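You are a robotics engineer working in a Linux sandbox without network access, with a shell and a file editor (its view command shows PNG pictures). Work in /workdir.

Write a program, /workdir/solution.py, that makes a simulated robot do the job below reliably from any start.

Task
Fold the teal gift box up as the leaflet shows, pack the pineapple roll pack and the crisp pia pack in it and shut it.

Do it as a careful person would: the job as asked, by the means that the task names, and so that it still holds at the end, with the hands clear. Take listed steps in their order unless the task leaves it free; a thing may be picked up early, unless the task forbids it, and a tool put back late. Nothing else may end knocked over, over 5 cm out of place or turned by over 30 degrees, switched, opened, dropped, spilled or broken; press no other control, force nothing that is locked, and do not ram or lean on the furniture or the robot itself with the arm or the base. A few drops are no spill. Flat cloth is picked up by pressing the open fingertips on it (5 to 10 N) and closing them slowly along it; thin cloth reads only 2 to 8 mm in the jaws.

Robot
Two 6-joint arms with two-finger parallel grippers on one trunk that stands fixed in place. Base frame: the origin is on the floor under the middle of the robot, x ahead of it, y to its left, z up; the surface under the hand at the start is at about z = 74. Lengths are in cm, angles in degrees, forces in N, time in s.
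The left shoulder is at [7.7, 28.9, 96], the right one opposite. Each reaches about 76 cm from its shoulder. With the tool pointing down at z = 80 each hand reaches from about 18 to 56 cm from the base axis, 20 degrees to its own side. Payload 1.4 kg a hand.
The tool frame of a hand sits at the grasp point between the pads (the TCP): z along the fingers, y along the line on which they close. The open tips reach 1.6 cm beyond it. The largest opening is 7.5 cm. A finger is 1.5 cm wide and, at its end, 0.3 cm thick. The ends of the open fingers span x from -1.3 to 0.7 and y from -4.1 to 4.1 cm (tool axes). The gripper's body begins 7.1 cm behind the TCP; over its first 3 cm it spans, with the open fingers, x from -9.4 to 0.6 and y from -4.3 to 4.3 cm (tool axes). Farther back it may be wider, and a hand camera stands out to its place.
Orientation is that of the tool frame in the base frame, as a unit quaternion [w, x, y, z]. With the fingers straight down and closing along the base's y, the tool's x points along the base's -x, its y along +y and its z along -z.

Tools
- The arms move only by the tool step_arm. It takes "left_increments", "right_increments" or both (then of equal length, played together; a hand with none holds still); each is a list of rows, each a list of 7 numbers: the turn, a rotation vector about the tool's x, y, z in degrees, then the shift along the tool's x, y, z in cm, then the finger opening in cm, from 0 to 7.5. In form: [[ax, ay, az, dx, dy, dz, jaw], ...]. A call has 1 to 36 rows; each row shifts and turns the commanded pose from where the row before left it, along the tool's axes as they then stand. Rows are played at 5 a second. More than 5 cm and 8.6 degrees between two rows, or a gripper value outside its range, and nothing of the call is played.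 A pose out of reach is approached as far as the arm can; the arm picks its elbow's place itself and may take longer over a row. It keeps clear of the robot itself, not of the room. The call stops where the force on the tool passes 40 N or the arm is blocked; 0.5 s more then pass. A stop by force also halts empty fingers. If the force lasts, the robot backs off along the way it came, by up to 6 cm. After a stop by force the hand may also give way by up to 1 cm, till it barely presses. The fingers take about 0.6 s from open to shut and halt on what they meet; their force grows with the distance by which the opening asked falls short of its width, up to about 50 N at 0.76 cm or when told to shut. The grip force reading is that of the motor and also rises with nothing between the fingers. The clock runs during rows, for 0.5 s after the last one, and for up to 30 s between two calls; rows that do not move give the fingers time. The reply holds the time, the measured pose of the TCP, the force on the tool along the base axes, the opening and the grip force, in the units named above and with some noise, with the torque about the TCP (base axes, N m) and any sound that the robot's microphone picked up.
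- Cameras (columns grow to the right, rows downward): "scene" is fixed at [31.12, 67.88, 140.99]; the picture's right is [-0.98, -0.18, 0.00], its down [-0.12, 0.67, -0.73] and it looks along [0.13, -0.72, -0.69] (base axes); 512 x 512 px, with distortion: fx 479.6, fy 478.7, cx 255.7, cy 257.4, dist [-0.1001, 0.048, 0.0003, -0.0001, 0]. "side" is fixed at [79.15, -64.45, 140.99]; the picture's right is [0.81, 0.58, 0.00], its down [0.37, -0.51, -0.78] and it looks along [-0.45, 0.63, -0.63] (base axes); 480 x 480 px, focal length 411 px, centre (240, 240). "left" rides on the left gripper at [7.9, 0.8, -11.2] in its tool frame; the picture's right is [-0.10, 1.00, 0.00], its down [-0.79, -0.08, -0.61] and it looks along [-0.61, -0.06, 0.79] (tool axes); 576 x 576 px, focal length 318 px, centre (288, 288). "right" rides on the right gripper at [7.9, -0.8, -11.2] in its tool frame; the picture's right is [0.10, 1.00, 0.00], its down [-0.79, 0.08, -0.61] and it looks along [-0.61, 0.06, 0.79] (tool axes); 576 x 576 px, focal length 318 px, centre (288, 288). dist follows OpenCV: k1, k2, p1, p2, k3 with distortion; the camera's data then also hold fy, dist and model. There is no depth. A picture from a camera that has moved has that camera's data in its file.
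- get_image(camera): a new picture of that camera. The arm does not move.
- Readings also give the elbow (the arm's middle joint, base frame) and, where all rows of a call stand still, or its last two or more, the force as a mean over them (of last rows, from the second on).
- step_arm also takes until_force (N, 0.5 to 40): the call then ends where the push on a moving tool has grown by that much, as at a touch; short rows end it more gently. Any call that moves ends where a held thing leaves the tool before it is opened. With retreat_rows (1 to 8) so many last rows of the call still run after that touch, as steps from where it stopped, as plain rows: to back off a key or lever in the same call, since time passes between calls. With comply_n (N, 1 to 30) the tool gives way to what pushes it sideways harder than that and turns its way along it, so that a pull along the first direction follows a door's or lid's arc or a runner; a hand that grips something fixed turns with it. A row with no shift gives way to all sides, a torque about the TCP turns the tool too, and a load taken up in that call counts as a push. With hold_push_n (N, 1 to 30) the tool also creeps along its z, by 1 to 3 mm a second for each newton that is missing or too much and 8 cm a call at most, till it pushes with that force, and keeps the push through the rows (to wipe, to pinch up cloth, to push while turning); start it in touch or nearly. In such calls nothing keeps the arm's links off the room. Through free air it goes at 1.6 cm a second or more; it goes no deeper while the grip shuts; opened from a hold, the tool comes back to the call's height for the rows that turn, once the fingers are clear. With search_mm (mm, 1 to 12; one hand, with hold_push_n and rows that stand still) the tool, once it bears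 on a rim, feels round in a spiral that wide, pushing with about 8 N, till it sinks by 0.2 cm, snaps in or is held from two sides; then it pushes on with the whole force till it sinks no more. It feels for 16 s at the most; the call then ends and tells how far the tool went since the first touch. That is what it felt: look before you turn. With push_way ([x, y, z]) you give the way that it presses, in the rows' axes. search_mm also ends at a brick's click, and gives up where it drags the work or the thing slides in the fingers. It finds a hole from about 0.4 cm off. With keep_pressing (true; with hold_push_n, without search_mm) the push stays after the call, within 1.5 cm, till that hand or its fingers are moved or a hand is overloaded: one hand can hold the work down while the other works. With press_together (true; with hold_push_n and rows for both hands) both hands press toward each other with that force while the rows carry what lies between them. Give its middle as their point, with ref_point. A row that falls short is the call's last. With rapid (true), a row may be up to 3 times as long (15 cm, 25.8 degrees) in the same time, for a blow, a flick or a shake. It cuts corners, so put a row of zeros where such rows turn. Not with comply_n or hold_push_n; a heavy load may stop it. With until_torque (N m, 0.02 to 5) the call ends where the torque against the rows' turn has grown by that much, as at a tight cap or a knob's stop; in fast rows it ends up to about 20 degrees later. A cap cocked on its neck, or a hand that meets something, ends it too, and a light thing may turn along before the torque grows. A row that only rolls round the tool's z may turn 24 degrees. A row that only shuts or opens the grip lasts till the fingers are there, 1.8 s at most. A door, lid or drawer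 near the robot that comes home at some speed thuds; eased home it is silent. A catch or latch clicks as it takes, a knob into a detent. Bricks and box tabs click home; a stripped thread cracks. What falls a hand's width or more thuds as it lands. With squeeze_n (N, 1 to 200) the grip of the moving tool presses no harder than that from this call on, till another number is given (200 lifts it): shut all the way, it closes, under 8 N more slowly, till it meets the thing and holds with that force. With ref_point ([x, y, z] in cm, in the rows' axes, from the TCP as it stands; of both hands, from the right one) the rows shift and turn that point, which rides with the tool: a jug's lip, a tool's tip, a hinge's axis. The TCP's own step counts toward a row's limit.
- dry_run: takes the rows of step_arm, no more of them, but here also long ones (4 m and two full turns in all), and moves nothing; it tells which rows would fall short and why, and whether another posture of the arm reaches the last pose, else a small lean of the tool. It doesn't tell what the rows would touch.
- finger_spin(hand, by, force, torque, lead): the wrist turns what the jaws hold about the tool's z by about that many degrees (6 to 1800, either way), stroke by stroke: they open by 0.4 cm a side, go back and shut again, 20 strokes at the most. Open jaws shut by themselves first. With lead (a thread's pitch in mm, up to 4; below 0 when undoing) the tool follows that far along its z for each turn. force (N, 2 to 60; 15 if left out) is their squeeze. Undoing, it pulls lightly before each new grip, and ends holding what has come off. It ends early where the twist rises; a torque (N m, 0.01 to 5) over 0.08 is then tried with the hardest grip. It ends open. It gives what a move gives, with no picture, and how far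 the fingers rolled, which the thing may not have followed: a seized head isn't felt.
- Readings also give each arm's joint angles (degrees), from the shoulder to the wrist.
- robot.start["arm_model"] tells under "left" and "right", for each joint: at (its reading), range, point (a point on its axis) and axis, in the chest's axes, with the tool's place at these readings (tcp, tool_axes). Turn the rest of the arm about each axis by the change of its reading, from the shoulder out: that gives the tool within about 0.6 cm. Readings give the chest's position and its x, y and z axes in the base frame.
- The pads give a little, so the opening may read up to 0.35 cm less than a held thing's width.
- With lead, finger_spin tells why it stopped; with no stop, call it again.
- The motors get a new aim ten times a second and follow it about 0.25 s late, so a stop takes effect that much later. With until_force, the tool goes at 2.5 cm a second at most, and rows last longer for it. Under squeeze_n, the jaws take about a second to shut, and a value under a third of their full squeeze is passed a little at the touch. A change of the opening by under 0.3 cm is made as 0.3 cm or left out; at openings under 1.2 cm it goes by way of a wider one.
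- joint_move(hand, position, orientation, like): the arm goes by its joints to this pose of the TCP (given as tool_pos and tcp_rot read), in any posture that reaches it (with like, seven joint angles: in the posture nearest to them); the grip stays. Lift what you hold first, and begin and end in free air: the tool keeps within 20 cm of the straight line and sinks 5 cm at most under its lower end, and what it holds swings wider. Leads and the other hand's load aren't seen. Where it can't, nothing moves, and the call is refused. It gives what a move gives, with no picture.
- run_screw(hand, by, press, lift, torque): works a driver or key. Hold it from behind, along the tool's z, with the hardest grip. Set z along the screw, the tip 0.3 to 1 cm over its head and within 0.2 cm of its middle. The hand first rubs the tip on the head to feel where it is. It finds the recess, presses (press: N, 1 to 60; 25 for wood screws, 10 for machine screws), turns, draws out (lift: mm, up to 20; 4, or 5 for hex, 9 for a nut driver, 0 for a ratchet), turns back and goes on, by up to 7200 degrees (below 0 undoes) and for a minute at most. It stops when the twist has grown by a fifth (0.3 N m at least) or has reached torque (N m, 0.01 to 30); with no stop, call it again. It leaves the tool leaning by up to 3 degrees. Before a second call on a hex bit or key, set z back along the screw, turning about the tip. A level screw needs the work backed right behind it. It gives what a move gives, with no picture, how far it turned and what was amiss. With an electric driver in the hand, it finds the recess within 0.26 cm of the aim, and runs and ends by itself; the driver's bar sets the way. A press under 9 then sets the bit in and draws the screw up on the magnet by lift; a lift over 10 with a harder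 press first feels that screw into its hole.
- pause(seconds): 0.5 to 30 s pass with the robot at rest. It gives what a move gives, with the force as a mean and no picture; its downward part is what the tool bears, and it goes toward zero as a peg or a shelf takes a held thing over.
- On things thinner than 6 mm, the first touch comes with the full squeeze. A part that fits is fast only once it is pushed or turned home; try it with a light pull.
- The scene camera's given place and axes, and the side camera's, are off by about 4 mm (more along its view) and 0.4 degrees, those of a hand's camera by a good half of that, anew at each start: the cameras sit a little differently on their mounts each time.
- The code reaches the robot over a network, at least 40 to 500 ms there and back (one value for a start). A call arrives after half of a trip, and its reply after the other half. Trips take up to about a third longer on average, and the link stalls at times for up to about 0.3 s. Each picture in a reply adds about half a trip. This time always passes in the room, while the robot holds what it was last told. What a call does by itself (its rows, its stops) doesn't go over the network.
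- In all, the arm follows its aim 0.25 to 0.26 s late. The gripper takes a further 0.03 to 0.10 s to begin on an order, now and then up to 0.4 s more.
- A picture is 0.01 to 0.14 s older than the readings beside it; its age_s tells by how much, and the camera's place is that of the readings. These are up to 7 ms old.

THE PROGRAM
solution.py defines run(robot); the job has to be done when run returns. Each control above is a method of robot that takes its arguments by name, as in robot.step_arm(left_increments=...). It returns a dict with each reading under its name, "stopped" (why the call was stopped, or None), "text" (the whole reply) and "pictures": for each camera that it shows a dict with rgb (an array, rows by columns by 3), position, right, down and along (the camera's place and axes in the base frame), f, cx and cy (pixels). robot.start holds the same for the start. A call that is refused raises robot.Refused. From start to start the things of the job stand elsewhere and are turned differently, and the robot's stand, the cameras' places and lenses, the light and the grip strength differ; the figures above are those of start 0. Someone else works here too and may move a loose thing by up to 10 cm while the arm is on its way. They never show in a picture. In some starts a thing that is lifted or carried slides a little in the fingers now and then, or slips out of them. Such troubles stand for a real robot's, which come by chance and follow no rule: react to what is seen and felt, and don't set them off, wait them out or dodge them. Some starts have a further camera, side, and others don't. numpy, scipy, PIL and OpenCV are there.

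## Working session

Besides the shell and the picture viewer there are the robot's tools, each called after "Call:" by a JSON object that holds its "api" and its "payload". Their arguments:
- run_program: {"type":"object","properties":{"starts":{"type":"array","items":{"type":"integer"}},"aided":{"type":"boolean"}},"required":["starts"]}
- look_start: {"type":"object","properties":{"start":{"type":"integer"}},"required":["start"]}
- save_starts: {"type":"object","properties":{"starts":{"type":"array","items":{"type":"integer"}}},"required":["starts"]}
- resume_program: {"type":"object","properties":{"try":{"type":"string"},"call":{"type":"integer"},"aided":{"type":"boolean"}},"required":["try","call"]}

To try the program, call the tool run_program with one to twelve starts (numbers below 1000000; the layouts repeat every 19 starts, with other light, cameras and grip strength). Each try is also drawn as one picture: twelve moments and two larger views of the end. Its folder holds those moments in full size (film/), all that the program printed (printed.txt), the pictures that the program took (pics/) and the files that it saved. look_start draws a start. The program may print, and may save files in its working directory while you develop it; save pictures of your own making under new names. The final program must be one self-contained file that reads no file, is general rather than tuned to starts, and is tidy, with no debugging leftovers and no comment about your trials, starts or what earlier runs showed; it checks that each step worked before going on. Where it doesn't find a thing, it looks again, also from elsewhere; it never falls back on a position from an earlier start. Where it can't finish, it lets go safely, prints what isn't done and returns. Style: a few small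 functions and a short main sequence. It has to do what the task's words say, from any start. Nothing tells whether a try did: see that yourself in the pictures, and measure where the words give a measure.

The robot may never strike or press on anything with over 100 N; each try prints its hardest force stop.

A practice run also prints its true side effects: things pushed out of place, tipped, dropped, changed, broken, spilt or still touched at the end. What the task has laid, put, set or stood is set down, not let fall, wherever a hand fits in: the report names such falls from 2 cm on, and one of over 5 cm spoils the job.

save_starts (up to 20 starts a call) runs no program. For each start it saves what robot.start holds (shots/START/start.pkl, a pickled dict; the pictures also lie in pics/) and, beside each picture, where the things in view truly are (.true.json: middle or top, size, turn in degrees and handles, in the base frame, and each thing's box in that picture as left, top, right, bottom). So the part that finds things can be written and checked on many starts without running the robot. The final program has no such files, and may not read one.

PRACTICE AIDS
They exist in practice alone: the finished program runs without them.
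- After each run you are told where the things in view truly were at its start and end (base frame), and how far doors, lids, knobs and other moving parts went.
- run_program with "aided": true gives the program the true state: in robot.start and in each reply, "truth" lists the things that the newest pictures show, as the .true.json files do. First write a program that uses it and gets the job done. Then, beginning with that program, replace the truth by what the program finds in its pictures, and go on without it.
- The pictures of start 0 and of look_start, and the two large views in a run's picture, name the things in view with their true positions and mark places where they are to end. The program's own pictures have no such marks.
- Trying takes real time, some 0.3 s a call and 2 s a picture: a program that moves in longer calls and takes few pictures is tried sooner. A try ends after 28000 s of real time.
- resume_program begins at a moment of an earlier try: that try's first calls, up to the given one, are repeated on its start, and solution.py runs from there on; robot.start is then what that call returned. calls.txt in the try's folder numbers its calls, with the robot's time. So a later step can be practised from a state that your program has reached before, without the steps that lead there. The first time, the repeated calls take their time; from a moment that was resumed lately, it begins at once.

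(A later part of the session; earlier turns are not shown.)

```bash
cd /workdir && cat dev/job_155.py
```

```text
from sight import *

PACKS = {'yellow': 'pineapple roll pack', 'red': 'crisp pia pack'}
SNUG = {'yellow': [5.14], 'red': np.arange(5.68, 5, -.1)}
PACK_GRIPS = [(along, pitch, lean) for lean in (0, 5, -5) for along in (0, 2.5, -2.5, 5, -5) for pitch in (38, 25, 12, 0, -10, -20)]
SURVEY = [((-70, 15, -30), (38, 22, 9)), ((-50, 50, -45), (32, 12, 9)), ((-10, 55, -15), (40, 14, 11)),
          ((10, -10, -15), (40, 14, 17)), ((-80, 0, 0), (46, 22, 17)), ((-80, 50, 45), (42, 20, 13))]

EAR_WAYS = {  # x, y, z, heading, pitch, lean
    'back': [(9.7, 12.4, 3.3, -90, 60, 20), (6.3, 12.3, 3.3, -90, 60, 18), (4, 11.5, 3.1, -88, 58, 13), (2.5, 10, 2.8, -77, 53, 9),
             (2.2, 8.2, 2.7, -65, 50, 5), (2.5, 6.4, 2.5, -55, 50, 5), (3.4, 5.2, 2.2, -45, 50, 5)],
    'front': [(-9, 12.2, 1.3, -90, 48, 22), (-5.6, 12.2, 1.3, -90, 48, 22), (-4, 11.6, 1.8, -90, 48, 18), (-2.9, 10.2, 2.6, -90, 50, 10),
              (-2.6, 8.3, 2.9, -90, 50, 3), (-3, 6.4, 2.7, -90, 50, 0), (-4, 5.1, 2.3, -90, 50, 0)]}
SIDE_RISE = [  # y, z, lean, opening, inward force, upward force
    (17.2, 3.3, 45, 0, .8, .5), (15.8, 5.6, 45, 0, .6, .6), (13.8, 7.5, 42, 3.5, .7, .5), (11.4, 8.8, 42, 6, .8, .2),
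    (8.6, 9.3, 42, 6.5, 1, -.2), (6.25, 9.05, 42, 6.5, 1.2, -.8)]
SIDE_CATCH = [(10.6, 12, 45, 7.5, 0, 0), (10.2, 8.3, 45, 7.5, 0, 0), (7.2, 8.5, 45, 7.5, .5, .5), (5.6, 9.3, 44, 7.3, 1.2, .3)]
SIDE_ROLL = [(5.1, 8.3, 38, 6, 1.1, -1.6), (4.25, 7.1, 28, 5.6, .4, -2), (3.8, 5.4, 18, 5.3, -.3, -2.2), (4.15, 3.35, 8, 4.65, 0, -2),
             (4.85, 2.15, 3, 3.9, 0, -1.5), (5.7, 1.6, 0, 3, 0, -1)]
LATCHED = {'outer': 89.6, 'top': 81, 'inner': 98.5, 'front ear': 90, 'back ear': 90}
SPRUNG = {'outer': 51, 'top': 40, 'inner': 70}
WING_WAY = [  # x, y, heading, lean
    (8.6, 11.1, -90, 0), (5.6, 11.1, -90, 0), (3.7, 10.6, -85, 5), (2.6, 9.3, -75, 5),
    (2.4, 7.4, -65, 5), (2.7, 5.6, -55, 5), (3.3, 4.7, -50, 5), (4.15, 4.1, -45, 5)]


def sided(hand, point, heading, pitch, lean=0, aside=0.):
    """A pose that is given for the left hand, mirrored for the right."""
    return hand_at(np.multiply(point, (1, hand.sign, 1)), attitude(hand.sign * heading, pitch, hand.sign * lean), hand.sign * aside)


def pinch(hand, x, y, slant, off=0.):
    """The tool pose, on the flat blank, that takes a panel by its faces from the hand's side and the blank's end."""
    end, out, cosine, sine = np.sign(x) * EX, hand.sign * EY, np.cos(np.radians(slant)), np.sin(np.radians(slant))
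    along, across = -cosine * end - sine * out, cosine * out - sine * end
    return hand_at((x, hand.sign * y, CARD / 2 + off), np.c_[across, np.cross(along, across), along])


def crease(length, angle):
    """The moment in N cm that bends a crease of this length to an angle."""
    return .022 * length * min(angle, .37 * angle + 8.2)


def easiest(hand, options, poses):
    """The first option whose poses the arm reaches with ease, or else the one that it reaches best."""
    leeways = []
    for option in options:
        leeways.append(min(map(hand.leeway, poses(option))))
        if leeways[-1] >= 5:
            break
    return options[np.argmax(leeways)]


def rest_pose(hand):
    return sided(hand, (34, 25, TABLE + 23), -65, 35)


def withdraw(*hands):
    play({hand: hand.plan(moved(hand.goal, z=max(TABLE + 15 - hand.goal[2, 3], 0)), rest_pose(hand), jaw=[hand.jaw, OPEN], step=4, rest=3)
          for hand in hands}, squeeze_n=200)
    for hand in hands:
        if hand.astray:
            hand.realign()


def clamp(hand, panel, squeeze):
    hand.grip(0, squeeze)
    if not .08 < hand.width < 1:
        raise Trouble(f'the {panel} is not between the fingers')


def back_off(hand):
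    """Let go where the hand stands and leave along the fingers."""
    hand.rebase()
    here = hand.goal
    for pose in here, moved(here @ frame(origin=-4 * EZ), z=2):
        with suppress(Trouble):
            hand.move(pose, jaw=min(hand.width + 1.5, OPEN), rest=3)
    with suppress(Trouble):
        withdraw(hand)


def insist(box, task, done, action, *hands, tries=4):
    """Repeat an action of these hands until the pictures show that it has worked."""
    for _ in range(tries):
        if done():
            return
        try:
            action(box, *hands)
        except Trouble as trouble:
            print(f'Trouble while trying to {task}: {trouble}')
            for hand in hands:
                back_off(hand)
            box.look({name: max(angle, -5) for name, angle in box.folds.items() if abs(angle) > 8}, loose=1.5)
    if not done():
        raise Trouble(f'could not {task}')


def survey(box, *hands):
    """Find the blank, and learn from pictures of it where the hands and cameras truly are."""
    first = [box.view(camera, picture) for camera, picture in box.robot.start['pictures'].items()]
    play({hand: hand.plan(rest_pose(hand), jaw=OPEN, step=4, rest=3) for hand in hands})
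    box.photograph()
    for side in box.hands:
        box.mounts[side] = finger_mount([view for view in first + box.views if view.camera == side], box.given_mounts[side])
    box.state[:3] = 38, 0, 0
    box.search(first + box.views, 25, 180)
    box.look(loose=1.5, creep=0, reaches=(40, 25, 16, 10, 6, 4, 3))
    if not box.fits():
        raise Trouble('the blank is not to be seen')
    middle = np.clip(apply(box.pose, 5 * EX)[1], -9, 9)
    for angles, point in SURVEY:
        play({hand: hand.plan(moved(sided(hand, point, *angles), y=middle, z=TABLE), step=4, rest=5) for hand in hands})
        box.look(loose=0, creep=0, reaches=(25, 16, 10, 6, 4, 3), cameras=box.hands)
        box.calibrate_hands()
    box.calibrate_hands(final=True)
    withdraw(*hands)


def seek_pack(box, colour):
    """Where a pack lies on the table. If it does not show, the hands look for it on their sides."""
    for point in None, (36, 32, 18), (48, 28, 18), (28, 42, 18):
        if point:
            play({hand: hand.plan(moved(sided(hand, point, 0, 15), z=TABLE), step=4, rest=3) for hand in box.hands.values()})
        box.photograph()
        pack = find_pack(box.views, colour)
        if pack is not None:
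            return pack
    raise Trouble(f'the {PACKS[colour]} is not to be seen')


def pack_grip(pack, above, along, pitch, lean):
    """The tool pose that takes a pack across its width, at a distance along it from its middle."""
    x = np.clip(along + np.interp(pitch, (-20, 38), (-1.2, -.1)), -3.5, 3.5)
    return pack @ hand_at((x, 0, above + .45 + .015 * max(-pitch, 0) + .065 * abs(lean)), attitude(0, pitch, lean))


def grip_gently(hand, colour):
    """Even the lightest squeeze spoils a pack. So the fingers close by their smallest step, from ever snugger openings, till they hold."""
    for snug in SNUG[colour]:
        for jaw in max(snug + .4, 6), snug:
            hand.grip(jaw, rest=2)
        hand.grip(hand.width - .22)
        if hand.grip_force > 1.1:
            return


def take_pack(box, hand, colour, pack, grips):
    """Take a pack with the first of these grips that the arm reaches. Gives the tool's pose on the pack."""
    for _ in range(4):
        options = [(end, grip) for grip in grips for end in (pack, pack @ frame(turn(EZ, 180)))]
        pack, grip = easiest(hand, options, lambda option: [pack_grip(option[0], z, *option[1]) for z in (0, 8.5)])
        hand.move(moved(hand.goal, z=max(TABLE + 10 - hand.goal[2, 3], 0)), pack_grip(pack, 9.5, *grip), pack_grip(pack, 3.5, *grip),
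                  jaw=OPEN, squeeze=200)
        hand.settle(.2, 2)
        box.photograph([hand.side])
        seen = fit_pack(box.views, colour, pack)
        if seen is not None and gap(seen, pack)[0] < 2 and gap(seen, pack)[1] < 15:
            hand.move(pack_grip(seen, 3, *grip), pack_grip(seen, 0, *grip), step=1.5)
            hand.settle(.3, 1)
            grip_gently(hand, colour)
            return hand_at(apply(np.linalg.inv(seen), hand.tip()) * (1, 0, 1), attitude(0, *grip[1:]))
        hand.move(pack_grip(pack, 11.5, *grip))
        pack = seek_pack(box, colour)
    raise Trouble(f'cannot grip the {PACKS[colour]}')


def park_packs(box, left, right):
    """Lay the packs to either side, out of the way of the folding."""
    packs = {colour: seek_pack(box, colour) for colour in PACKS}
    for hand, colour in zip((right, left), sorted(packs, key=lambda colour: packs[colour][1, 3])):
        spot = place(38, 40 * hand.sign, 0)

        def parked():
            packs[colour] = seek_pack(box, colour)
            return gap(packs[colour], spot)[0] < 2.5 and abs(packs[colour][1, 0]) < .4

        def park(box, hand):
            grasp = take_pack(box, hand, colour, packs[colour], PACK_GRIPS)
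            hand.move(moved(hand.goal, z=1.4), moved(spot @ grasp, z=1.4))
            hand.move(moved(spot @ grasp, z=-.1), step=.5, push=-EZ)
            hand.grip(OPEN)
            withdraw(hand)

        insist(box, f'lay the {PACKS[colour]} aside', parked, park, hand)


def shift_blank(box, *hands):
    """Draw the flat blank square before the robot, with the fingertips as pegs in the notches behind the back ears."""
    def peg(hand, pose, y, z):
        point = apply(pose, (12.3 + .4 * (y - 9), hand.sign * y, z))
        ahead, aside, _ = point - hand.pivots[0]
        return hand_at(point, attitude(np.degrees(np.arctan2(aside, ahead)), np.interp(np.hypot(ahead, aside), (38, 60), (22, 46))))

    def skim(hand, pose, y):
        """A fingertip that is pushed ahead would dig in, so it goes a little higher."""
        way = (peg(hand, pose, y, 0) - hand.goal)[:2, 3]
        ahead = way @ hand.goal[:2, 2] / np.linalg.norm(way) / np.linalg.norm(hand.goal[:2, 2])
        return hand.plan(peg(hand, pose, y, lift[hand] + .35 * max(ahead, 0)), step=.7)

    play({hand: hand.plan(peg(hand, box.pose, 11, 8), jaw=0, rest=3) for hand in hands})
    box.look()
    start, lift = box.pose, dict.fromkeys(hands, -.2)
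    goal = place(np.clip(min(apply(start, [(12.2, 8.7, 0), (12.2, -8.7, 0)])[:, 0]) - 12.7, 28.5, 35), 0, 0)
    play({hand: hand.plan(peg(hand, start, 11, 6), peg(hand, start, 11, 1.2))
          + hand.plan(peg(hand, start, 11, -.5), step=.4, rest=3) for hand in hands})
    for hand in hands:
        hand.level(TABLE)
    length = max(gap(peg(hand, start, 8.7, 0), peg(hand, goal, 8.7, 0))[0] for hand in hands)
    for stop in [(start, 9.9)] + [(blend(start, goal, share), 8.7) for share in np.linspace(0, 1 + .5 / length, int(length / 1.5) + 2)]:
        play({hand: skim(hand, *stop) for hand in hands})
        for hand in hands:
            lift[hand] = max(lift[hand] + .8 * (TABLE + .12 - hand.tip()[2]) + .2 * max(hand.lag() - 1.2, 0), -.6)
    play({hand: hand.plan(peg(hand, goal, 9.5, .8), peg(hand, goal, 10.5, 8), rest=3) for hand in hands})
    withdraw(*hands)
    box.look(dict(x=goal[0, 3], y=0, yaw=0))


def pry(box, hand, flap, edge, out, heading, pitch, top, least):
    """Lift a flat flap to a height: one finger stands behind its crease while the other draws its edge up."""
    side, foot = np.sign(turn(EZ, heading) @ EY @ out), np.array([*edge, CARD]) + out * (.7 - OPEN)
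    pitch = easiest(hand, pitch + np.arange(0, 16, 5),
                    lambda pitch: [box.pose @ hand_at(foot, attitude(heading, pitch, side * lift), -side * 3.4) for lift in (-6, top)])

    def at(z, lift, width=OPEN):
        return box.pose @ hand_at(foot + z * EZ, attitude(heading, pitch, side * lift), -side * width / 2)

    def lever(box, hand):
        hand.move(at(7, -1.5), jaw=OPEN, squeeze=200, rest=3)
        box.look()
        hand.move(at(5, -1.5), at(1.2, -1.5))
        hand.settle()
        hand.move(at(.1, -1.5), at(0, -1.5), push=[-3 * EZ, -25 * EZ], step=.5)
        hand.move(at(0, 1.5, 6.8), push=-25 * EZ, jaw=0, swing=.5, squeeze=4)
        hand.move(at(0, top, 6.7), push=-25 * EZ, swing=3, squeeze=8)
        hand.move(at(.2, top, 6.6), at(2, top), at(8, top / 2), jaw=OPEN, squeeze=200, rest=3)
        box.look({flap: max(box[flap], 14)})

    insist(box, f'lift the {flap} flap', lambda: box.height(flap) > least, lever, hand, tries=6)
    withdraw(hand)


def pry_front(box):
    hand = box.hands['left' if box['yaw'] > 4 else 'right']
    crowded = hand.sign * box['y'] < -4
    if crowded:
        hand.other.move(sided(hand.other, (30, 42, TABLE + 21), 0, 15), step=4, rest=3)
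    pry(box, hand, 'front', (-11.85, 3.5 * hand.sign), -EX, -90 * hand.sign, 15, 38, 1.7)
    if crowded:
        withdraw(hand.other)


def set_up(box, left, right):
    """Bring the blank within reach. If its front may then overhang the table, that is lifted first."""
    box.look(creep=0)
    if box['x'] > 37:
        pry_front(box)
    insist(box, 'slide the blank into place', lambda: 27.5 < box['x'] < 36.3 and abs(box['y']) < 2.5 and abs(box['yaw']) < 7,
           shift_blank, left, right, tries=6)


def lift_back(box, hand, helper):
    """Slip a finger under the raised wing and lift the lid, and the back wall with it, while the helper holds the base."""
    def at(wall, y, x=15.75, z=-.1, lid=0):
        return box.pose @ hand_at(apply(panel_pose('lid', {'back': wall, 'lid': lid}), (x, y, z)), attitude(0, max(10 - wall / 5, 0), -55))

    def hold(z):
        return box.pose @ hand_at((-1.8, -4, z), attitude(80, 30))

    helper.move(hold(7), hold(1.3), jaw=6)
    helper.settle(.4, 1)
    helper.move(hold(.4), hold(.2), push=[-3 * EZ, -13 * EZ], step=.5, rest=3)
    box.look()
    hand.move(at(0, 13.2, 16.25, 7.3), at(0, 13.2, 16.25, 1.3), jaw=0)
    hand.move(at(0, 13, 16.25, .4), step=.5)
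    hand.settle()
    hand.move(at(0, 11, 16.25, .4), at(0, 9.8, 16.25, 1.15), at(0, 8.5, 15.95, .85), at(0, 7.2, z=.45), push=-2 * EY, step=.5)
    walls = 8, 15, 22, 32, 42, 55, 68, 80, 92
    forces = [turn(EY, -wall) @ EZ * (crease(16, wall) + 9 * np.cos(np.radians(wall))) / 9.9 - 2 * EY for wall in walls]
    hand.move(*[at(wall, 6.8, lid=wall / 7) for wall in walls], push=forces, step=1)
    hand.settle(.6, 1)
    hand.move(at(75, 6.8), at(55, 7), at(38, 7.3), at(36, 10, z=-.85), at(36, 14, z=-.85))
    helper.move(hold(.6), hold(7))
    withdraw(hand, helper)
    box.look({'back': 40, 'left wing': 20})


def lid_grip(hand, pose, wall, y=5.5, off=0., slant=63):
    return pose @ panel_pose('lid', {'back': wall}) @ pinch(hand, 17.2, y, slant, off)


def carry(box, hand, x, within=(1.3, 5)):
    """Slide the box by its lid until it stands square at this distance before the robot."""
    def at(pose, wall, *where):
        return hand_at(apply(lid_grip(hand, pose, wall, *where), TIP), lid_grip(hand, pose, max(wall, 60), slant=58 if x > 40 else 66)[:3, :3])

    def slide(box, hand):
        wall = box['back'] + .45 * box['lid']
        lift = .09 * max(60 - wall, 0)
        hand.move(at(box.pose, wall, 13.5, 1), jaw=6.5, squeeze=200)
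        hand.move(at(box.pose, wall, 5.5, 1), at(box.pose, wall, 5.5, lift), step=1.5)
        hand.settle(.3, 1)
        clamp(hand, 'lid', 40)
        hand.move(at(goal, 88 if x > 40 else wall, 5.5, lift), step=1)
        hand.settle(.2, 2)
< truncated lines 306-395 >
...aw(hand)


def sweep_ear(box, hand, wall):
    """Push an ear in and far over with the fingertips, so that it stays in."""
    way = [box.pose @ sided(hand, stop[:3], *stop[3:]) for stop in EAR_WAYS[wall]]
    inward = -EX if wall == 'back' else EX
    forces = [crease(5.5, angle) / 4.3 * turn(EZ, -angle * hand.sign * inward[0]) @ inward for angle in (0, 10, 35, 60, 90, 120, 150)]
    hand.move(moved(way[0], y=4 * hand.sign, z=5), way[0], jaw=0, squeeze=200)
    hand.settle(.3, 1)
    hand.move(*way[:5], push=forces[:5], step=1)
    hand.settle(.4, 1)
    hand.move(*way[5:], push=forces[5:], step=1)
    hand.settle(.2, 2)
    box.robot.pause(seconds=2)
    hand.move(*way[5:2:-1], box.pose @ sided(hand, (-1.5 * inward[0], 12, 9), -80, 45), step=1, rest=3)
    box.look({f'{hand.side} {wall} ear': 80, wall: box[wall]})


def nudge_front(box, hand):
    """Push the front wall upright again."""
    def at(x, z):
        return box.pose @ sided(hand, (x, 5, z), -90, 35, 12)

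    hand.move(at(-10.5, 10), at(-10, 4), jaw=0)
    hand.move(at(-6.6, 4), step=1, push=EX)
    hand.settle(.3, 1)
    hand.move(at(-8.5, 4.2), at(-9, 10), step=.8, rest=3)
    box.look({'front': 86})


def fold_ears(box, left, right):
    def open_ears():
        return [wall for wall in EAR_WAYS if box[f'{hand.side} {wall} ear'] < 62]

    def sweep(box, hand, helper):
        carry(box, left, 42.5, (2.2, 6))
        hold_lid(box, helper, 81)
        for wall in open_ears():
            sweep_ear(box, hand, wall)
        withdraw(hand)
        let_slip(box, helper)
        box.look()
        for wall in EAR_WAYS:
            box.measure(f'{hand.side} {wall} ear')

    for hand, helper in (right, left), (left, right):
        insist(box, f'fold the {hand.side} ears in', lambda: not open_ears(), sweep, hand, helper, tries=3)


def of_side(hand, folds):
    return {f'{hand.side} {part}': angle for part, angle in folds.items()}


def side_pose(box, hand, y, z, lean, jaw=0, *_):
    """The pose across a side of the box, with the inner fingertip at this place."""
    deep = np.interp(z, (1.5, 4.6), (1, 0)) * (y < 9)
    return box.pose @ sided(hand, (-2.1 + .8 * deep, y, z), 0, np.interp(y, (14, 19.5), (36 - 5 * deep, 20)), -lean, -jaw / 2)


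def press_tabs(box, hand, squeeze, lean):
    """Pinch a rolled side at its foot and shear it, so that its tabs go down into their slots."""
    hand.move(side_pose(box, hand, 7.8, 1.6, 0), jaw=0, squeeze=squeeze, rest=8)
    if not .4 < hand.width < 2:
        raise Trouble('the side is not between the fingers')
    hand.move(side_pose(box, hand, 8, 1.5, -lean), push=-8 * EZ, swing=2.5, rest=5)
    hand.move(side_pose(box, hand, 8, 1.7, 2 - lean), rest=2)
    hand.move(hand.goal, side_pose(box, hand, 7.7, 1.8, 0), jaw=3, swing=4)


def roll_side(box, hand, helper):
    """Sweep a side up, or catch it if it has sprung back, roll it over the ears between the fingers, and latch it."""
    def at(*stop):
        return side_pose(box, hand, *stop)

    def follow(way, step):
        hand.move(*[at(*stop) for stop in way], jaw=[stop[3] for stop in way], push=[(0, -hand.sign * stop[4], stop[5]) for stop in way], step=step)
        if hand.lag() > 2:
            raise Trouble('the side has jammed')

    hold_lid(box, helper, 88 if box.fixed else 81)
    if not box.fixed:
        nudge_front(box, hand)
        insist(box, 'push the front wall upright', lambda: box['front'] > 83, nudge_front, hand, tries=2)
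    if box[hand.side + ' top'] + box[hand.side + ' inner'] < 65:
        hand.move(moved(at(22.3, 9, 45), x=-3), at(22.3, 5, 45), at(22.3, .9, 45), jaw=0, squeeze=200)
        hand.settle(.2, 2)
        hand.move(at(21.5, .45, 45), at(20.3, .45, 45), at(19.6, 1.1, 45), at(18.6, 1.8, 45), step=.5)
        follow(SIDE_RISE, 1)
        box.look(of_side(hand, {'outer': 88, 'top': 10, 'inner': 32}))
    else:
        hand.move(moved(at(12, 14, 45, OPEN), x=-3), jaw=OPEN, squeeze=200)
        follow(SIDE_CATCH, 1)
    lean_lid(box, helper, 90)
    follow(SIDE_ROLL, .7)
    hand.settle(.3, 1)
    box.look(of_side(hand, LATCHED))
    for squeeze, lean in (32, 15), (30, 20), (26, 24), (40, 26):
        if hand.clicks < 2:
            press_tabs(box, hand, squeeze, lean)
    withdraw(hand)
    let_slip(box, helper)
    box.look(of_side(hand, LATCHED if hand.clicks else SPRUNG))


def fold_sides(box, left, right):
    for hand, helper in (left, right), (right, left):
        carry(box, left, 42.5, (2.2, 6))
        hand.clicks = helper.clicks = 0
        insist(box, f'latch the {hand.side} side', lambda: hand.clicks > 1, roll_side, hand, helper, tries=3)
        box.fix(of_side(hand, LATCHED))
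    box.fix({'front': 89.5, 'back': 89.6})


def put_pack(box, colour, level):
    """Set a pack down in the box, lengthwise and against the back wall, which leaves room for the tuck flap."""
    def at(x, y, z):
        return box.pose @ moved(grasp, x, hand.sign * y, z)

    def seen_grasp():
        held = fit_pack(box.views, colour, hand.true_pose() @ np.linalg.inv(grasp), moves=[(.5, 0, 0)], least=.15)
        if held is None:
            raise Trouble(f'the {PACKS[colour]} has slipped out of the fingers')
        return np.linalg.inv(held) @ hand.true_pose()

    pack = seek_pack(box, colour)
    hand = box.hands['left' if pack[1, 3] > box['y'] else 'right']
    grasp = take_pack(box, hand, colour, pack, [(0, 38, 0), (0, 34, 0)])
    if not box.holds(hand.goal):
        hand.move(moved(hand.goal, z=1.5), at(-2, 20, 1.5), step=2.5, rest=2)
        box.photograph([hand.side])
        seen_grasp()
        hand.move(at(-2, 18, 3), at(-2, 16, 8.5), at(-2, 4, 8.5), step=2.5, rest=0)
    hand.move(at(-.6, 0, 7.6), step=2.5)
    hand.settle(.2, 2)
    box.look()
    grasp = blend(grasp, seen_grasp(), .6)
    hand.move(at(.1, 0, 7.2), at(.1, 0, level + 1.3), step=1)
    hand.move(at(.8, 0, level + .3), at(.8, 0, level - .1), step=.4, push=[EX, EX - EZ])
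    hand.settle(.4, 1)
    hand.grip(6.4)
    hand.move(at(.4, 0, 7), at(-3, 0, 11), at(-3, 16, 13))
    withdraw(hand)
    box.look()


def fill(box, left, right):
    def packed():
        pack = fit_pack(box.views, colour, moved(box.pose, z=level), least=.3)
        return pack is not None and gap(pack, moved(box.pose, z=level))[0] < 2.6

    carry(box, left, 40.4)
    box.filled = True
    for colour, level in zip(PACKS, (CARD, CARD + 1.8)):
        insist(box, f'put the {PACKS[colour]} in', packed, lambda box, *hands: put_pack(box, colour, level), left, right)


def on_tuck(box, grip, lid, tuck):
    """The pose of a grip on the tuck flap. The hand follows the flap's turn only as far as the wrist allows."""
    def at(lid, tuck):
        return box.pose @ panel_pose('tuck', {'back': 89.6, 'lid': lid, 'tuck': tuck}) @ grip

    return hand_at(apply(at(lid, tuck), TIP), at(0, min(lid + tuck, 105))[:3, :3])


def hold_tuck(box, hand, x, y, slant, jaw):
    """Pinch the top of the lid and press the box to the table with it."""
    def at(aside, slant):
        return on_tuck(box, pinch(hand, x, y + aside, slant), box['lid'], box['tuck'])

    hand.move(moved(at(13, 50), x=-4), at(6, min(slant, 70)), jaw=jaw, squeeze=200, rest=3)
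    hand.settle(.4, 1)
    hand.move(at(0, slant), step=1.5)
    hand.settle(.3, 1)
    clamp(hand, 'tuck flap', 50)
    hand.move(moved(hand.goal, z=-.1), push=-4 * EZ, rest=3)
    box.look()


def sweep_wing(box, hand, helper):
    """Push a wing in and hold it far over, so that it stays in."""
    def at(x, y, heading, lean):
        return box.pose @ sided(hand, (x, y, 11.8), heading, 57, lean)

    hold_tuck(box, helper, 25.4, 4.3, 50, jaw=5)
    way = [at(*stop) for stop in WING_WAY]
    forces = [crease(10.7, angle) / 4 * turn(EZ, hand.sign * angle) @ -EX for angle in (0, 10, 35, 60, 90, 120, 138, 155)]
    hand.move(at(3, 17, -90, 0), at(8.6, 15.5, -90, 0), way[0], jaw=0, squeeze=200)
    hand.settle(.3, 1)
    hand.move(*way[:5], push=forces[:5], step=1)
    hand.settle(.3, 1)
    hand.move(*way[5:], push=forces[5:], step=1)
    hand.settle(.2, 2)
    box.robot.pause(seconds=15)
    hand.move(*way[6:3:-1], at(-.5, 8, -70, 5), at(-1, 15, -80, 0), step=1)
    withdraw(hand)
    let_slip(box, helper)
    box.look({hand.side + ' wing': 92})
    box.measure(hand.side + ' wing')


def fold_wings(box, left, right):
    for hand, helper in (right, left), (left, right):
        insist(box, f'fold the {hand.side} wing in', lambda: box[hand.side + ' wing'] > 83, sweep_wing, hand, helper, tries=3)


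def bend_tuck(box, hand, lid):
    """Hold the lid at an angle by its tuck flap, and turn the flap until it points below level."""
    way, grip = np.linspace((box['lid'], box['tuck']), (lid, 105 - lid), 11), (26.2, 4.8, 77)
    hold_tuck(box, hand, *grip, jaw=3.4)
    hand.move(*[moved(on_tuck(box, pinch(hand, *grip), *stop), z=-.1) for stop in way[1:]], push=-2.5 * EZ, step=2, rest=3)
    hand.settle(.3, 1)
    box.robot.pause(seconds=5)


def lid_point(panel, x, lid, tuck=0, off=.1):
    return apply(panel_pose(panel, {'back': 89.6, 'lid': lid, 'tuck': tuck}), (x, 2, -off))


def tucked(box):
    return box['lid'] > 63 and box['tuck'] > 74


def front_way(box, hand):
    """Poses from beside the box to astride its front wall."""
    return [box.pose @ sided(hand, point, -90, 53, 28) for point in ((-6, 15, 11), (-7.1, 6.8, 7.8), (-5.5, 2, 4.5))]


def hold_front(box, hand):
    """Take the front wall loosely between the fingertips."""
    *approach, hold = front_way(box, hand)
    hand.move(*approach, jaw=3.6, squeeze=200)
    hand.settle(.3, 1)
    hand.move(hold, step=1)
    hand.settle(.3, 1)
    hand.grip(1.7)
    box.look()


def back_up(box, hand):
    """Set the fingertips against the back of the box."""
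    def way(heading):
        return [box.pose @ sided(hand, point, heading, 48, -16) for point in ((6, 17, 9), (8.2, 11, 7), (8.2, 1.2, 3.3), (6.3, 1.2, 3.3))]

    *approach, touch = way(easiest(hand, (-87, -81, -75), way))
    hand.move(*approach, jaw=0, squeeze=200)
    hand.move(touch, step=.5)
    hand.settle(.5, 1)
    box.look()


def steady(box, hand):
    """Keep the box from sliding: a steep lid may take it either way, a lower one pushes it away."""
    if box['lid'] < 29 and hand.jaw == OPEN:
        hold_front(box, hand)
    elif box['lid'] >= 29 and hand.jaw:
        if hand.jaw < OPEN:
            hand.move(*front_way(box, hand)[1::-1], jaw=2.4, step=1.5, rest=0)
        back_up(box, hand)


def astride(box, lid, tuck, jaw=4.4, off=.1):
    """The pose with one fingertip on the tuck flap and the other behind the lid."""
    point = lid_point('tuck', np.interp(tuck, (90, 112), (27.2, 26.9)), lid, tuck, off)
    return box.pose @ hand_at(point, attitude(-90, 52, np.interp(lid, (12, 69), (-8, 29))), -jaw / 2)


def catch_tuck(box, hand, helper):
    """Set a fingertip on the tuck flap. If that still points upward, the helper bends it for the finger. Gives both angles."""
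    box.measure('tuck', most=96)
    lid, tuck = box['lid'], box['tuck']
    upward = lid + tuck < 88
    if upward:
        lid, tuck = 1 + lid / 3, 103 - lid / 3
        bend_tuck(box, helper, lid)
    hand.move(moved(astride(box, lid, tuck, 5.8, 2), -3, 13, 2), astride(box, lid, tuck, 5.8, 1.2), jaw=5.8, squeeze=200, step=2)
    hand.settle(.25, 2)
    if upward:
        hand.move(astride(box, lid, tuck, 5.8, -.1), step=.4, push=(.8, 0, -3), rest=3)
        helper.move(moved(helper.goal, z=.5), jaw=1.6, rest=3)
        helper.move(helper.goal @ frame(origin=-5 * EZ), step=.7)
        withdraw(helper)
    else:
        hand.move(astride(box, lid, tuck, 5.8), astride(box, lid + 8, tuck + 5, 5.8), step=.4, push=-EZ, rest=3)
        lid, tuck = lid + 8, tuck + 5
    box.look({'lid': lid, 'tuck': tuck}, loose=1.5)
    return box['lid'], lid + tuck - box['lid']


def guide_tuck(box, hand, helper):
    """Lower the lid between two fingertips: one on the lid, and one that holds the tuck flap in behind the front wall."""
    lid, tuck = catch_tuck(box, hand, helper)
    stages = [(lid + 10, 117)] + [stage for stage in ((35, 117), (54, 117), (69, 114)) if stage[0] > lid + 10]
    for number, stage in enumerate(stages):
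        steady(box, helper)
        way, jaws = np.linspace((lid, tuck), stage, 4)[1:], [hand.jaw, min(hand.jaw, 5), 4.4]
        lid, tuck = stage
        hand.move(*[astride(box, *stop, jaw) for stop, jaw in zip(way, jaws)], jaw=jaws,
                  push=[-3 * turn(EY, -.7 * angle) @ EZ for angle in way[:, 0]], step=.4, rest=3)
        hand.settle(.35, 2)
        if number == 0:
            box.robot.pause(seconds=15)
        box.look({'lid': lid, 'tuck': tuck})
        sprung = box.best_cover(tuck=range(40, 76, 5))[0] > box.best_cover(tuck=range(95, 131, 5))[0] + 1
        if sprung or box['tuck'] < 80 or abs(box['lid'] - lid) > 22:
            raise Trouble('the lid or its tuck flap has not followed the fingers')


def shut_lid(box, hand, helper):
    """Lead the tuck flap in and press the lid home."""
    def at(lid, lean=-10, jaw=6., off=.1):
        return box.pose @ hand_at(lid_point('lid', 19.3, lid, off=off), attitude(-90, 52, lean), jaw / 2)

    box.look()
    box.look(box.best_cover(lid=range(0, 97, 6), tuck=range(0, 109, 12))[1])
    if tucked(box):
        hand.move(*[at(min(box['lid'], 90), -20, off=off) for off in (6, 1)], jaw=6, squeeze=200)
    else:
        guide_tuck(box, hand, helper)
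        hand.move(at(73, 20, 4.4), at(78, 7, 5.2), jaw=[4.4, 5.2], push=-3 * EZ, step=.3, swing=3, rest=3)
        box.look({'lid': 77, 'tuck': 95})
    if tucked(box):
        hand.move(at(np.clip(box['lid'], 84, 90), -5), at(91), jaw=6, push=[-5 * EZ, -8 * EZ], step=.4, swing=3)
        hand.settle(.2, 1)
        box.robot.pause(seconds=20)
    hand.move(moved(hand.goal, z=2), moved(hand.goal, z=7), step=1)
    helper.move(moved(helper.goal, x=2), moved(helper.goal, 2, 14 * helper.sign, 5))
    withdraw(hand, helper)
    box.look({'lid': 88, 'tuck': 90} if tucked(box) else {'lid': 50, 'tuck': 62})


def close_box(box, left, right):
    insist(box, 'shut the lid', lambda: box['lid'] > 86, shut_lid, left, right, tries=3)


STEPS = [(survey, 'find the blank'), (park_packs, 'lay the packs aside'), (set_up, 'slide the blank into place'),
         (lift_flaps, 'lift the flaps'), (raise_walls, 'stand the front and back walls up'), (fold_ears, 'fold the ears in'),
         (fold_sides, 'roll the sides over'), (fill, 'put the packs in'), (fold_wings, 'fold the wings in'), (close_box, 'shut the box')]


def run(robot):
    left = Hand(robot, 'left')
    hands = left, left.other
    box = Box(robot, hands)
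    for number, (step, _) in enumerate(STEPS):
        try:
            step(box, *hands)
        except (Trouble, robot.Refused) as trouble:
            for hand in hands:
                back_off(hand)
            print(f'Stopped: {trouble}. Not done:', ', '.join(task for _, task in STEPS[number:]))
            return
    print('The box is folded, packed and shut.')
```

```bash
cd /workdir && cat dev/probe.py && cat dev/core.py | sed -n 1,400p
```

```text
import hz, job
from job import *
def old(h):
    h.move(moved(h.goal, z=.5), jaw=1.6, rest=3)
    h.move(h.goal @ frame(origin=-5 * EZ), step=.7)
    withdraw(h)
V={'old':old,'new':job.leave_tuck}
def catches(cases):
    def close_box(box,L,R):
        base=L.error.copy(),R.error.copy()
        for v,dl,dr,*more in cases:
            job.leave_tuck=V[v]
            for H,b,d in (L,base[0],dl),(R,base[1],dr):
                H.error=b-d*np.eye(9)[8]; H.goal=H.true_pose(H.aim)
            box.look(); box.look(box.best_cover(lid=range(0, 97, 6), tuck=range(0, 109, 12))[1]); was=box.state[:3].copy(); box.measure('tuck',most=96); f=box['lid'],box['tuck']
            got=job.catch_tuck(box,L,R)
            print(v,'left',dl,'right',dr,'from',np.round(f),'moved',(box.state[:3]-was).round(1),'lid/tuck',round(box['lid']),round(box['tuck']),'tip',apply(np.linalg.inv(box.pose),L.tip()).round(1))
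            if more:
                steady(box,R); L.move(*[astride(box,*s) for s in np.linspace(got,(more[0],117),5)[1:]],jaw=4.4,push=-3*EZ,step=.4); L.settle(.35,2)
                back_off(L); back_off(R); box.look({'lid':17,'tuck':65})
            else: L.move(moved(L.goal,z=4),moved(L.goal,y=10,z=5),jaw=OPEN,step=1); withdraw(L)
    return [close_box]
def slow(h):
    h.move(h.goal, rest=3); h.rebase(); h.grip(1.6); h.robot.peek()
    for d in 1.5,1.5,2: h.move(h.goal @ frame(origin=-d * EZ), step=.7); h.robot.peek()
    withdraw(h)
V['slow']=slow
import re
from contextlib import suppress

import cv2
import numpy as np
from scipy.optimize import lsq_linear
from scipy.spatial.transform import Rotation

TABLE = 74.0
JOINTS = [0, 1, 3, 4, 5, 6]
STICTION = np.array([.42, .95, .88, .9, .7, .75])
SAG = np.array([0, -.15, -.17, 0, 0, 0])
STIFFNESS = np.array([75, 75, 75, 11, 10, 10.])
DOWN = np.diag([-1., 1, -1])
TIP = np.array([.6, 0, 1.3])
BULK = np.array([(7.9, 0, -11.2, 19.4), (0, 0, 0, 20.8)]  # points of the hand, each with the least x that clears the trunk
                + [(x, y, z, least) for x, z, least in ((0, 1, 17), (0, -7, 18.9), (-9.4, -8, 18.9)) for y in (-4.2, 4.2)])
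OPEN = 7.5
EX, EY, EZ = np.eye(3)


class Trouble(Exception):
    """A step cannot be carried on."""


def turn(axis, degrees):
    return cv2.Rodrigues(np.radians(degrees) * np.asarray(axis, float))[0]


def turn_vector(rotation):
    return np.degrees(Rotation.from_matrix(rotation).as_rotvec())


def frame(rotation=np.eye(3), origin=(0, 0, 0)):
    pose = np.eye(4)
    pose[:3, :3], pose[:3, 3] = rotation, origin
    return pose


def moved(pose, x=0., y=0., z=0.):
    return frame(origin=(x, y, z)) @ pose


def apply(pose, points):
    return np.asarray(points, float) @ pose[:3, :3].T + pose[:3, 3]


def gap(a, b):
    """Distance and angle between two poses."""
    cosine = (np.trace(a[:3, :3].T @ b[:3, :3]) - 1) / 2
    return np.linalg.norm(a[:3, 3] - b[:3, 3]), np.degrees(np.arccos(np.clip(cosine, -1, 1)))


def blend(a, b, share):
    twist = turn_vector(a[:3, :3].T @ b[:3, :3])
    return frame(a[:3, :3] @ turn(twist, share), a[:3, 3] + share * (b[:3, 3] - a[:3, 3]))


def attitude(heading, pitch=25, lean=0):
    """Fingers down, tilted to point along the heading by pitch and to its left by lean."""
    return turn(EZ, heading) @ turn(EX, lean) @ turn(EY, -pitch) @ DOWN


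def hand_at(point, rotation, aside=0.):
    """The tool pose that puts the fingertip, or a point aside of it, at a point."""
    return frame(rotation, np.asarray(point, float) - rotation @ (TIP + aside * EY))


class Arm:
    """Kinematics of one arm, its calibration and what it was last told."""

    def __init__(self, start, side):
        chest, model = np.array(start['chest position']), start['arm_model'][side]
        self.side, self.sign = side, 1 if side == 'left' else -1
        self.zero = np.array(model['at'])[JOINTS]
        self.low, self.high = (np.array(model['range'])[JOINTS] + [3, -3]).T
        self.low[2] = 22
        self.pivots = np.array(model['point'])[JOINTS] + chest
        axes = np.array(model['axis'])[JOINTS]
        self.axes = axes / np.linalg.norm(axes, axis=1)[:, None]
        self.home = frame(Rotation.from_matrix(np.array(model['tool_axes']).T).as_matrix(), model['tcp'] + chest)
        self.error, self.levelled = np.zeros(9), 0.
        self.jaw = OPEN
        self.read(start)
        self.sent = self.reading
        self.rebase()

    def chain(self, joints):
        link, axes, pivots = np.eye(4), [], []
        for axis, pivot, angle in zip(self.axes, self.pivots, joints - self.zero):
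            axes.append(link[:3, :3] @ axis)
            pivots.append(apply(link, pivot))
            rotation = turn(axis, angle)
            link = link @ frame(rotation, pivot - rotation @ pivot)
        return link @ self.home, np.array(axes), np.array(pivots)

    def invert(self, pose, joints, offset=0):
        limits = np.array([self.low, self.high]) + offset
        joints = np.clip(joints, *limits)
        for stride in 30 * .8 ** np.arange(25):
            now, axes, pivots = self.chain(joints)
            miss = np.r_[pose[:3, 3] - now[:3, 3], 7 * np.radians(turn_vector(pose[:3, :3] @ now[:3, :3].T))]
            if np.linalg.norm(miss) < .005:
                break
            slope = np.r_[np.cross(axes, now[:3, 3] - pivots).T, 7 * axes.T]
            joints = joints + lsq_linear(np.radians(slope), miss, np.clip(limits - joints, -stride, stride), 'bvls').x
        return joints, np.linalg.norm(miss)

    def droop(self, joints):
        """How far the hand's weight bends the wrist beyond its reading."""
        pose, axes, pivots = self.chain(joints)
        return .09 * np.cross(apply(pose, (-2, 0, -14)) - pivots[3], -EZ) @ axes[3] * np.eye(6)[3]

    def true_pose(self, joints=None, error=None):
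        joints = self.joints if joints is None else joints
        error = self.error if error is None else error
        return frame(origin=error[6:]) @ self.chain(joints + error[:6] + self.droop(joints))[0]

    def solve(self, pose, near):
        """The joint readings at which the tool truly has this pose, and by how much they miss it."""
        offset = self.error[:6] + self.droop(near)
        joints, miss = self.invert(frame(origin=-self.error[6:]) @ pose, near + offset, offset)
        return joints - self.error[:6] - self.droop(joints - offset), miss

    def leeway(self, pose):
        """The degrees left to the nearest joint's stop at a pose; below zero where it is out of reach or too near the trunk."""
        joints, miss = self.solve(pose, self.solve(pose, self.zero)[0])
        return min(*joints - self.low, *self.high - joints, 4 * self.room(joints)) - 8 * miss

    def room(self, joints):
        """How far hand, camera and wrist stay clear of the trunk."""
        pose, _, pivots = self.chain(joints)
        x, y, z = apply(pose, BULK[:, :3]).T
        return min(*x - BULK[:, 3] + np.maximum(np.abs(y) - 46, 0) + 4.8 * (z > 88.5), pivots[3, 0] - 19.9)

    def read(self, reply):
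        w, x, y, z = reply[self.side + '_tcp_rot']
        self.reading = frame(Rotation.from_quat([x, y, z, w]).as_matrix(), reply[self.side + '_tool_pos'])
        self.joints = self.invert(self.reading, np.array(reply[self.side + '_joint angles'])[JOINTS])[0]
        self.width, self.grip_force = reply[self.side + '_width'], reply[self.side + '_gripper_force']

    def rebase(self):
        """Carry on from where the arm stands."""
        self.aim, self.goal = self.joints, self.true_pose()
        self.drag, self.trim, self.push = np.zeros(6), np.zeros(6), np.zeros(3)

    def order(self):
        """The pose to command so that the soft joints come to their aim against friction and load."""
        pose, axes, pivots = self.chain(self.aim)
        torque = np.cross(axes, (apply(pose, TIP) - pivots) / 100) @ self.push
        joints = self.aim + self.drag + self.trim + SAG + np.degrees(torque / STIFFNESS)
        return moved(self.chain(joints)[0], x=max(-self.room(joints), 0))

    def orders(self, count=1):
        return count * [(self.order(), float(self.jaw))]

    def rows(self, pose, jaw):
        """Rows from the last commanded pose to this one."""
        start, self.sent = self.sent, pose
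        distance, angle = gap(start, pose)
        count = int(max(distance / 4.8, angle / 8.3)) + 1
        twist, shift = turn_vector(start[:3, :3].T @ pose[:3, :3]) / count, (pose[:3, 3] - start[:3, 3]) / count
        return [[*twist.tolist(), *(shift @ start[:3, :3] @ turn(twist, i)).tolist(), jaw] for i in range(count)]

    def links(self):
        """Points along the arm from the shoulder to the wrist."""
        pivots = self.chain(self.joints)[2]
        return np.vstack([np.linspace(pivots[i], pivots[i + 1], 7) for i in (1, 2)])

    def tip(self, aside=0.):
        return apply(self.true_pose(), TIP + aside * EY)

    def lag(self):
        return np.linalg.norm(self.tip() - apply(self.true_pose(self.aim), TIP))

    def level(self, height):
        """Correct the calibration by a touch: the fingertip stands at this height."""
        total = np.clip(self.levelled + height - self.tip()[2], -.35, .35)
        self.error[8] += total - self.levelled
        self.levelled = total
        self.goal = self.true_pose(self.aim)


class Hand(Arm):
    """An arm that moves."""

    def __init__(self, robot, side, other=None):
        super().__init__(robot.start, side)
        self.robot, self.clicks, self.astray = robot, 0, False
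        self.other = other or Hand(robot, 'right' if side == 'left' else 'left', self)

    def plan(self, *poses, jaw=None, push=(0, 0, 0), step=3., swing=7., rest=1):
        """Orders through the poses, with an opening and a force to exert: one for all poses or one for each."""
        pushes = np.broadcast_to(np.asarray(push, float), (len(poses), 3))
        jaws = np.broadcast_to(self.jaw if jaw is None else jaw, len(poses))
        way, aim, goal, force, opening = [], self.aim, self.goal, self.push, jaws[0]
        for pose, wanted, width in zip(poses, pushes, jaws):
            distance, angle = gap(goal, pose)
            travel = np.abs(self.solve(pose, aim)[0] - aim).max()
            count = int(max(distance / step, angle / swing, travel / step / 3.5, np.linalg.norm(wanted - force) / (4 if wanted.any() else 9))) + 1
            for share in np.arange(1, count + 1) / count:
                aim, miss = self.solve(blend(goal, pose, share), aim)
                if miss > 6:
                    raise Trouble(f'the {self.side} hand cannot reach {np.round(pose[:3, 3])}')
                way.append((aim, force + share * (wanted - force), opening + share * (width - opening)))
            goal, force, opening = pose, wanted, width
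        self.goal, orders = goal, []
        for aim, self.push, self.jaw in way:
            self.drag = np.clip(self.drag + 10 * (aim - self.aim), -STICTION, STICTION)
            self.aim, self.trim = aim, self.trim * .7
            orders += self.orders()
        return orders + self.orders(rest)

    def move(self, *poses, squeeze=None, **how):
        play({self: self.plan(*poses, **how)}, **({'squeeze_n': squeeze} if squeeze else {}))

    def settle(self, within=.15, tries=3, limit=2.):
        """Correct what friction and load have left of the way to the goal."""
        for _ in range(tries):
            if self.lag() < within:
                break
            if self.lag() > 5:
                raise Trouble(f'the {self.side} hand is caught')
            miss = self.aim - self.joints
            off = np.abs(miss) > [.08, .1, .1, .2, .2, .3]
            onward = miss * self.drag > .5 * np.abs(miss) * STICTION
            self.trim = np.clip(self.trim + off * miss * np.where(onward, 1, .4), -limit * 20 / STIFFNESS ** .6, limit * 20 / STIFFNESS ** .6)
            self.drag = np.where(off, np.sign(miss) * STICTION, self.drag)
            play({self: self.orders(2)})

    def grip(self, jaw, squeeze=200, rest=4):
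        self.jaw = jaw
        play({self: self.orders(rest)}, squeeze_n=squeeze)

    def realign(self):
        """A row that falls short shifts the pose from which the rows count. This sets it again, in free air."""
        self.sent = self.order()
        x, y, z, w = Rotation.from_matrix(self.sent[:3, :3]).as_quat()
        with suppress(self.robot.Refused):
            self.read(self.robot.joint_move(hand=self.side, position=self.sent[:3, 3].tolist(), orientation=[w, x, y, z],
                                            like=np.insert(self.aim, 2, 0).tolist()))
            self.astray = False


def play(plans, **options):
    """Play the orders of one hand or of both together."""
    robot, done, length = next(iter(plans)).robot, 0, max(map(len, plans.values()))
    while done < length:
        rows, owners, before = {hand: [] for hand in plans}, [], {hand: hand.sent for hand in plans}
        while done < length and len(owners) < 33:
            new = {hand: hand.rows(*orders[min(done, len(orders) - 1)]) for hand, orders in plans.items()}
            count = max(map(len, new.values()))
            for hand in plans:
                rows[hand] += new[hand] + (count - len(new[hand])) * [[0.] * 6 + new[hand][-1][6:]]
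            done += 1
            owners += count * [done]
        try:
            reply = robot.step_arm(**{hand.side + '_increments': rows[hand] for hand in plans}, **options)
        except robot.Refused as refusal:
            for hand in plans:
                hand.sent = before[hand]
            raise Trouble(str(refusal))
        lost = re.search(r'row (\d+).*held thing left', reply['stopped'] or '')
        short = re.search(r'short by ([\d.]+) cm and ([\d.]+) degrees', reply['text'])
        for hand in plans:
            hand.read(reply)
            hand.astray |= bool(short)
            if reply['stopped']:
                hand.sent = hand.reading
        hand.clicks = hand.other.clicks = hand.clicks + reply['text'].count('click')
        if reply['stopped'] and hand.other not in plans:
            hand.other.read(reply)
            hand.other.sent = hand.other.reading
            play({hand.other: hand.other.orders()})
        if lost:
            done = owners[int(lost[1]) - 1]
        elif reply['stopped'] or short and (float(short[1]) > .3 or float(short[2]) > 8):
            raise Trouble(reply['stopped'] or f'the arm fell {short[0]}')
```

```bash
cd /workdir && for r in 157 158 159 160 161; do echo == $r; cat runs/${r}_start*/printed.txt | tail -30 | cut -c1-220; done
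```

```text
== 157
left -0.4 right 0.4 from [-1.  4.] moved [ 1.6 -0.6  0.6] lid/tuck 7 105 tip [ 3.6  2.5 16.4]
left 0.4 right -0.4 from [  4. 107.] moved [ 0.4 -0.1  2.9] lid/tuck 6 102 tip [ 4.  2. 16.]
left 0 right 0 from [  2. 108.] moved [ 0.5 -0.3  1.5] lid/tuck 5 104 tip [ 4.4  2.2 16.3]
== 158
== 159
new left 0 right 0 from [-1.  4.] moved [ 2.3 -1.7 -2.8] lid/tuck 5 101 tip [ 3.4  4.1 16.2]
new left 0 right 0 from [18. 70.] moved [  1.2  -5.5 -16.8] lid/tuck 13 62 tip [ 0.4  8.5 15.1]
new left -0.4 right 0.4 from [13. 62.] moved [ -3.3 -10.  -21.6] lid/tuck 9 114 tip [ 0.5 13.7 15.4]
new left 0.4 right -0.4 from [11. 59.] moved [ -0.3  -7.1 -16. ] lid/tuck 17 59 tip [-1.1  9.  15.1]
STOP in close_box the right hand cannot reach [ 32. -30.  92.]
== 160
new left 0 right 0 from [-1.  4.] moved [ 1.1 -1.1 -1. ] lid/tuck 6 102 tip [ 4.2  3.3 16.4]
slow left 0 right 0 from [16. 72.] moved [ 0.1 -0.  -0.1] lid/tuck 20 91 tip [ 0.3  2.  15.8]
== 161
new left 0 right 0 from [-1.  4.] moved [ 1.6 -1.  -0.5] lid/tuck 8 98 tip [ 3.8  3.3 16.5]
slow left 0 right 0 from [11. 71.] moved [ 0.9 -0.5  1.8] lid/tuck 12 100 tip [ 3.8  2.6 16.2]
```

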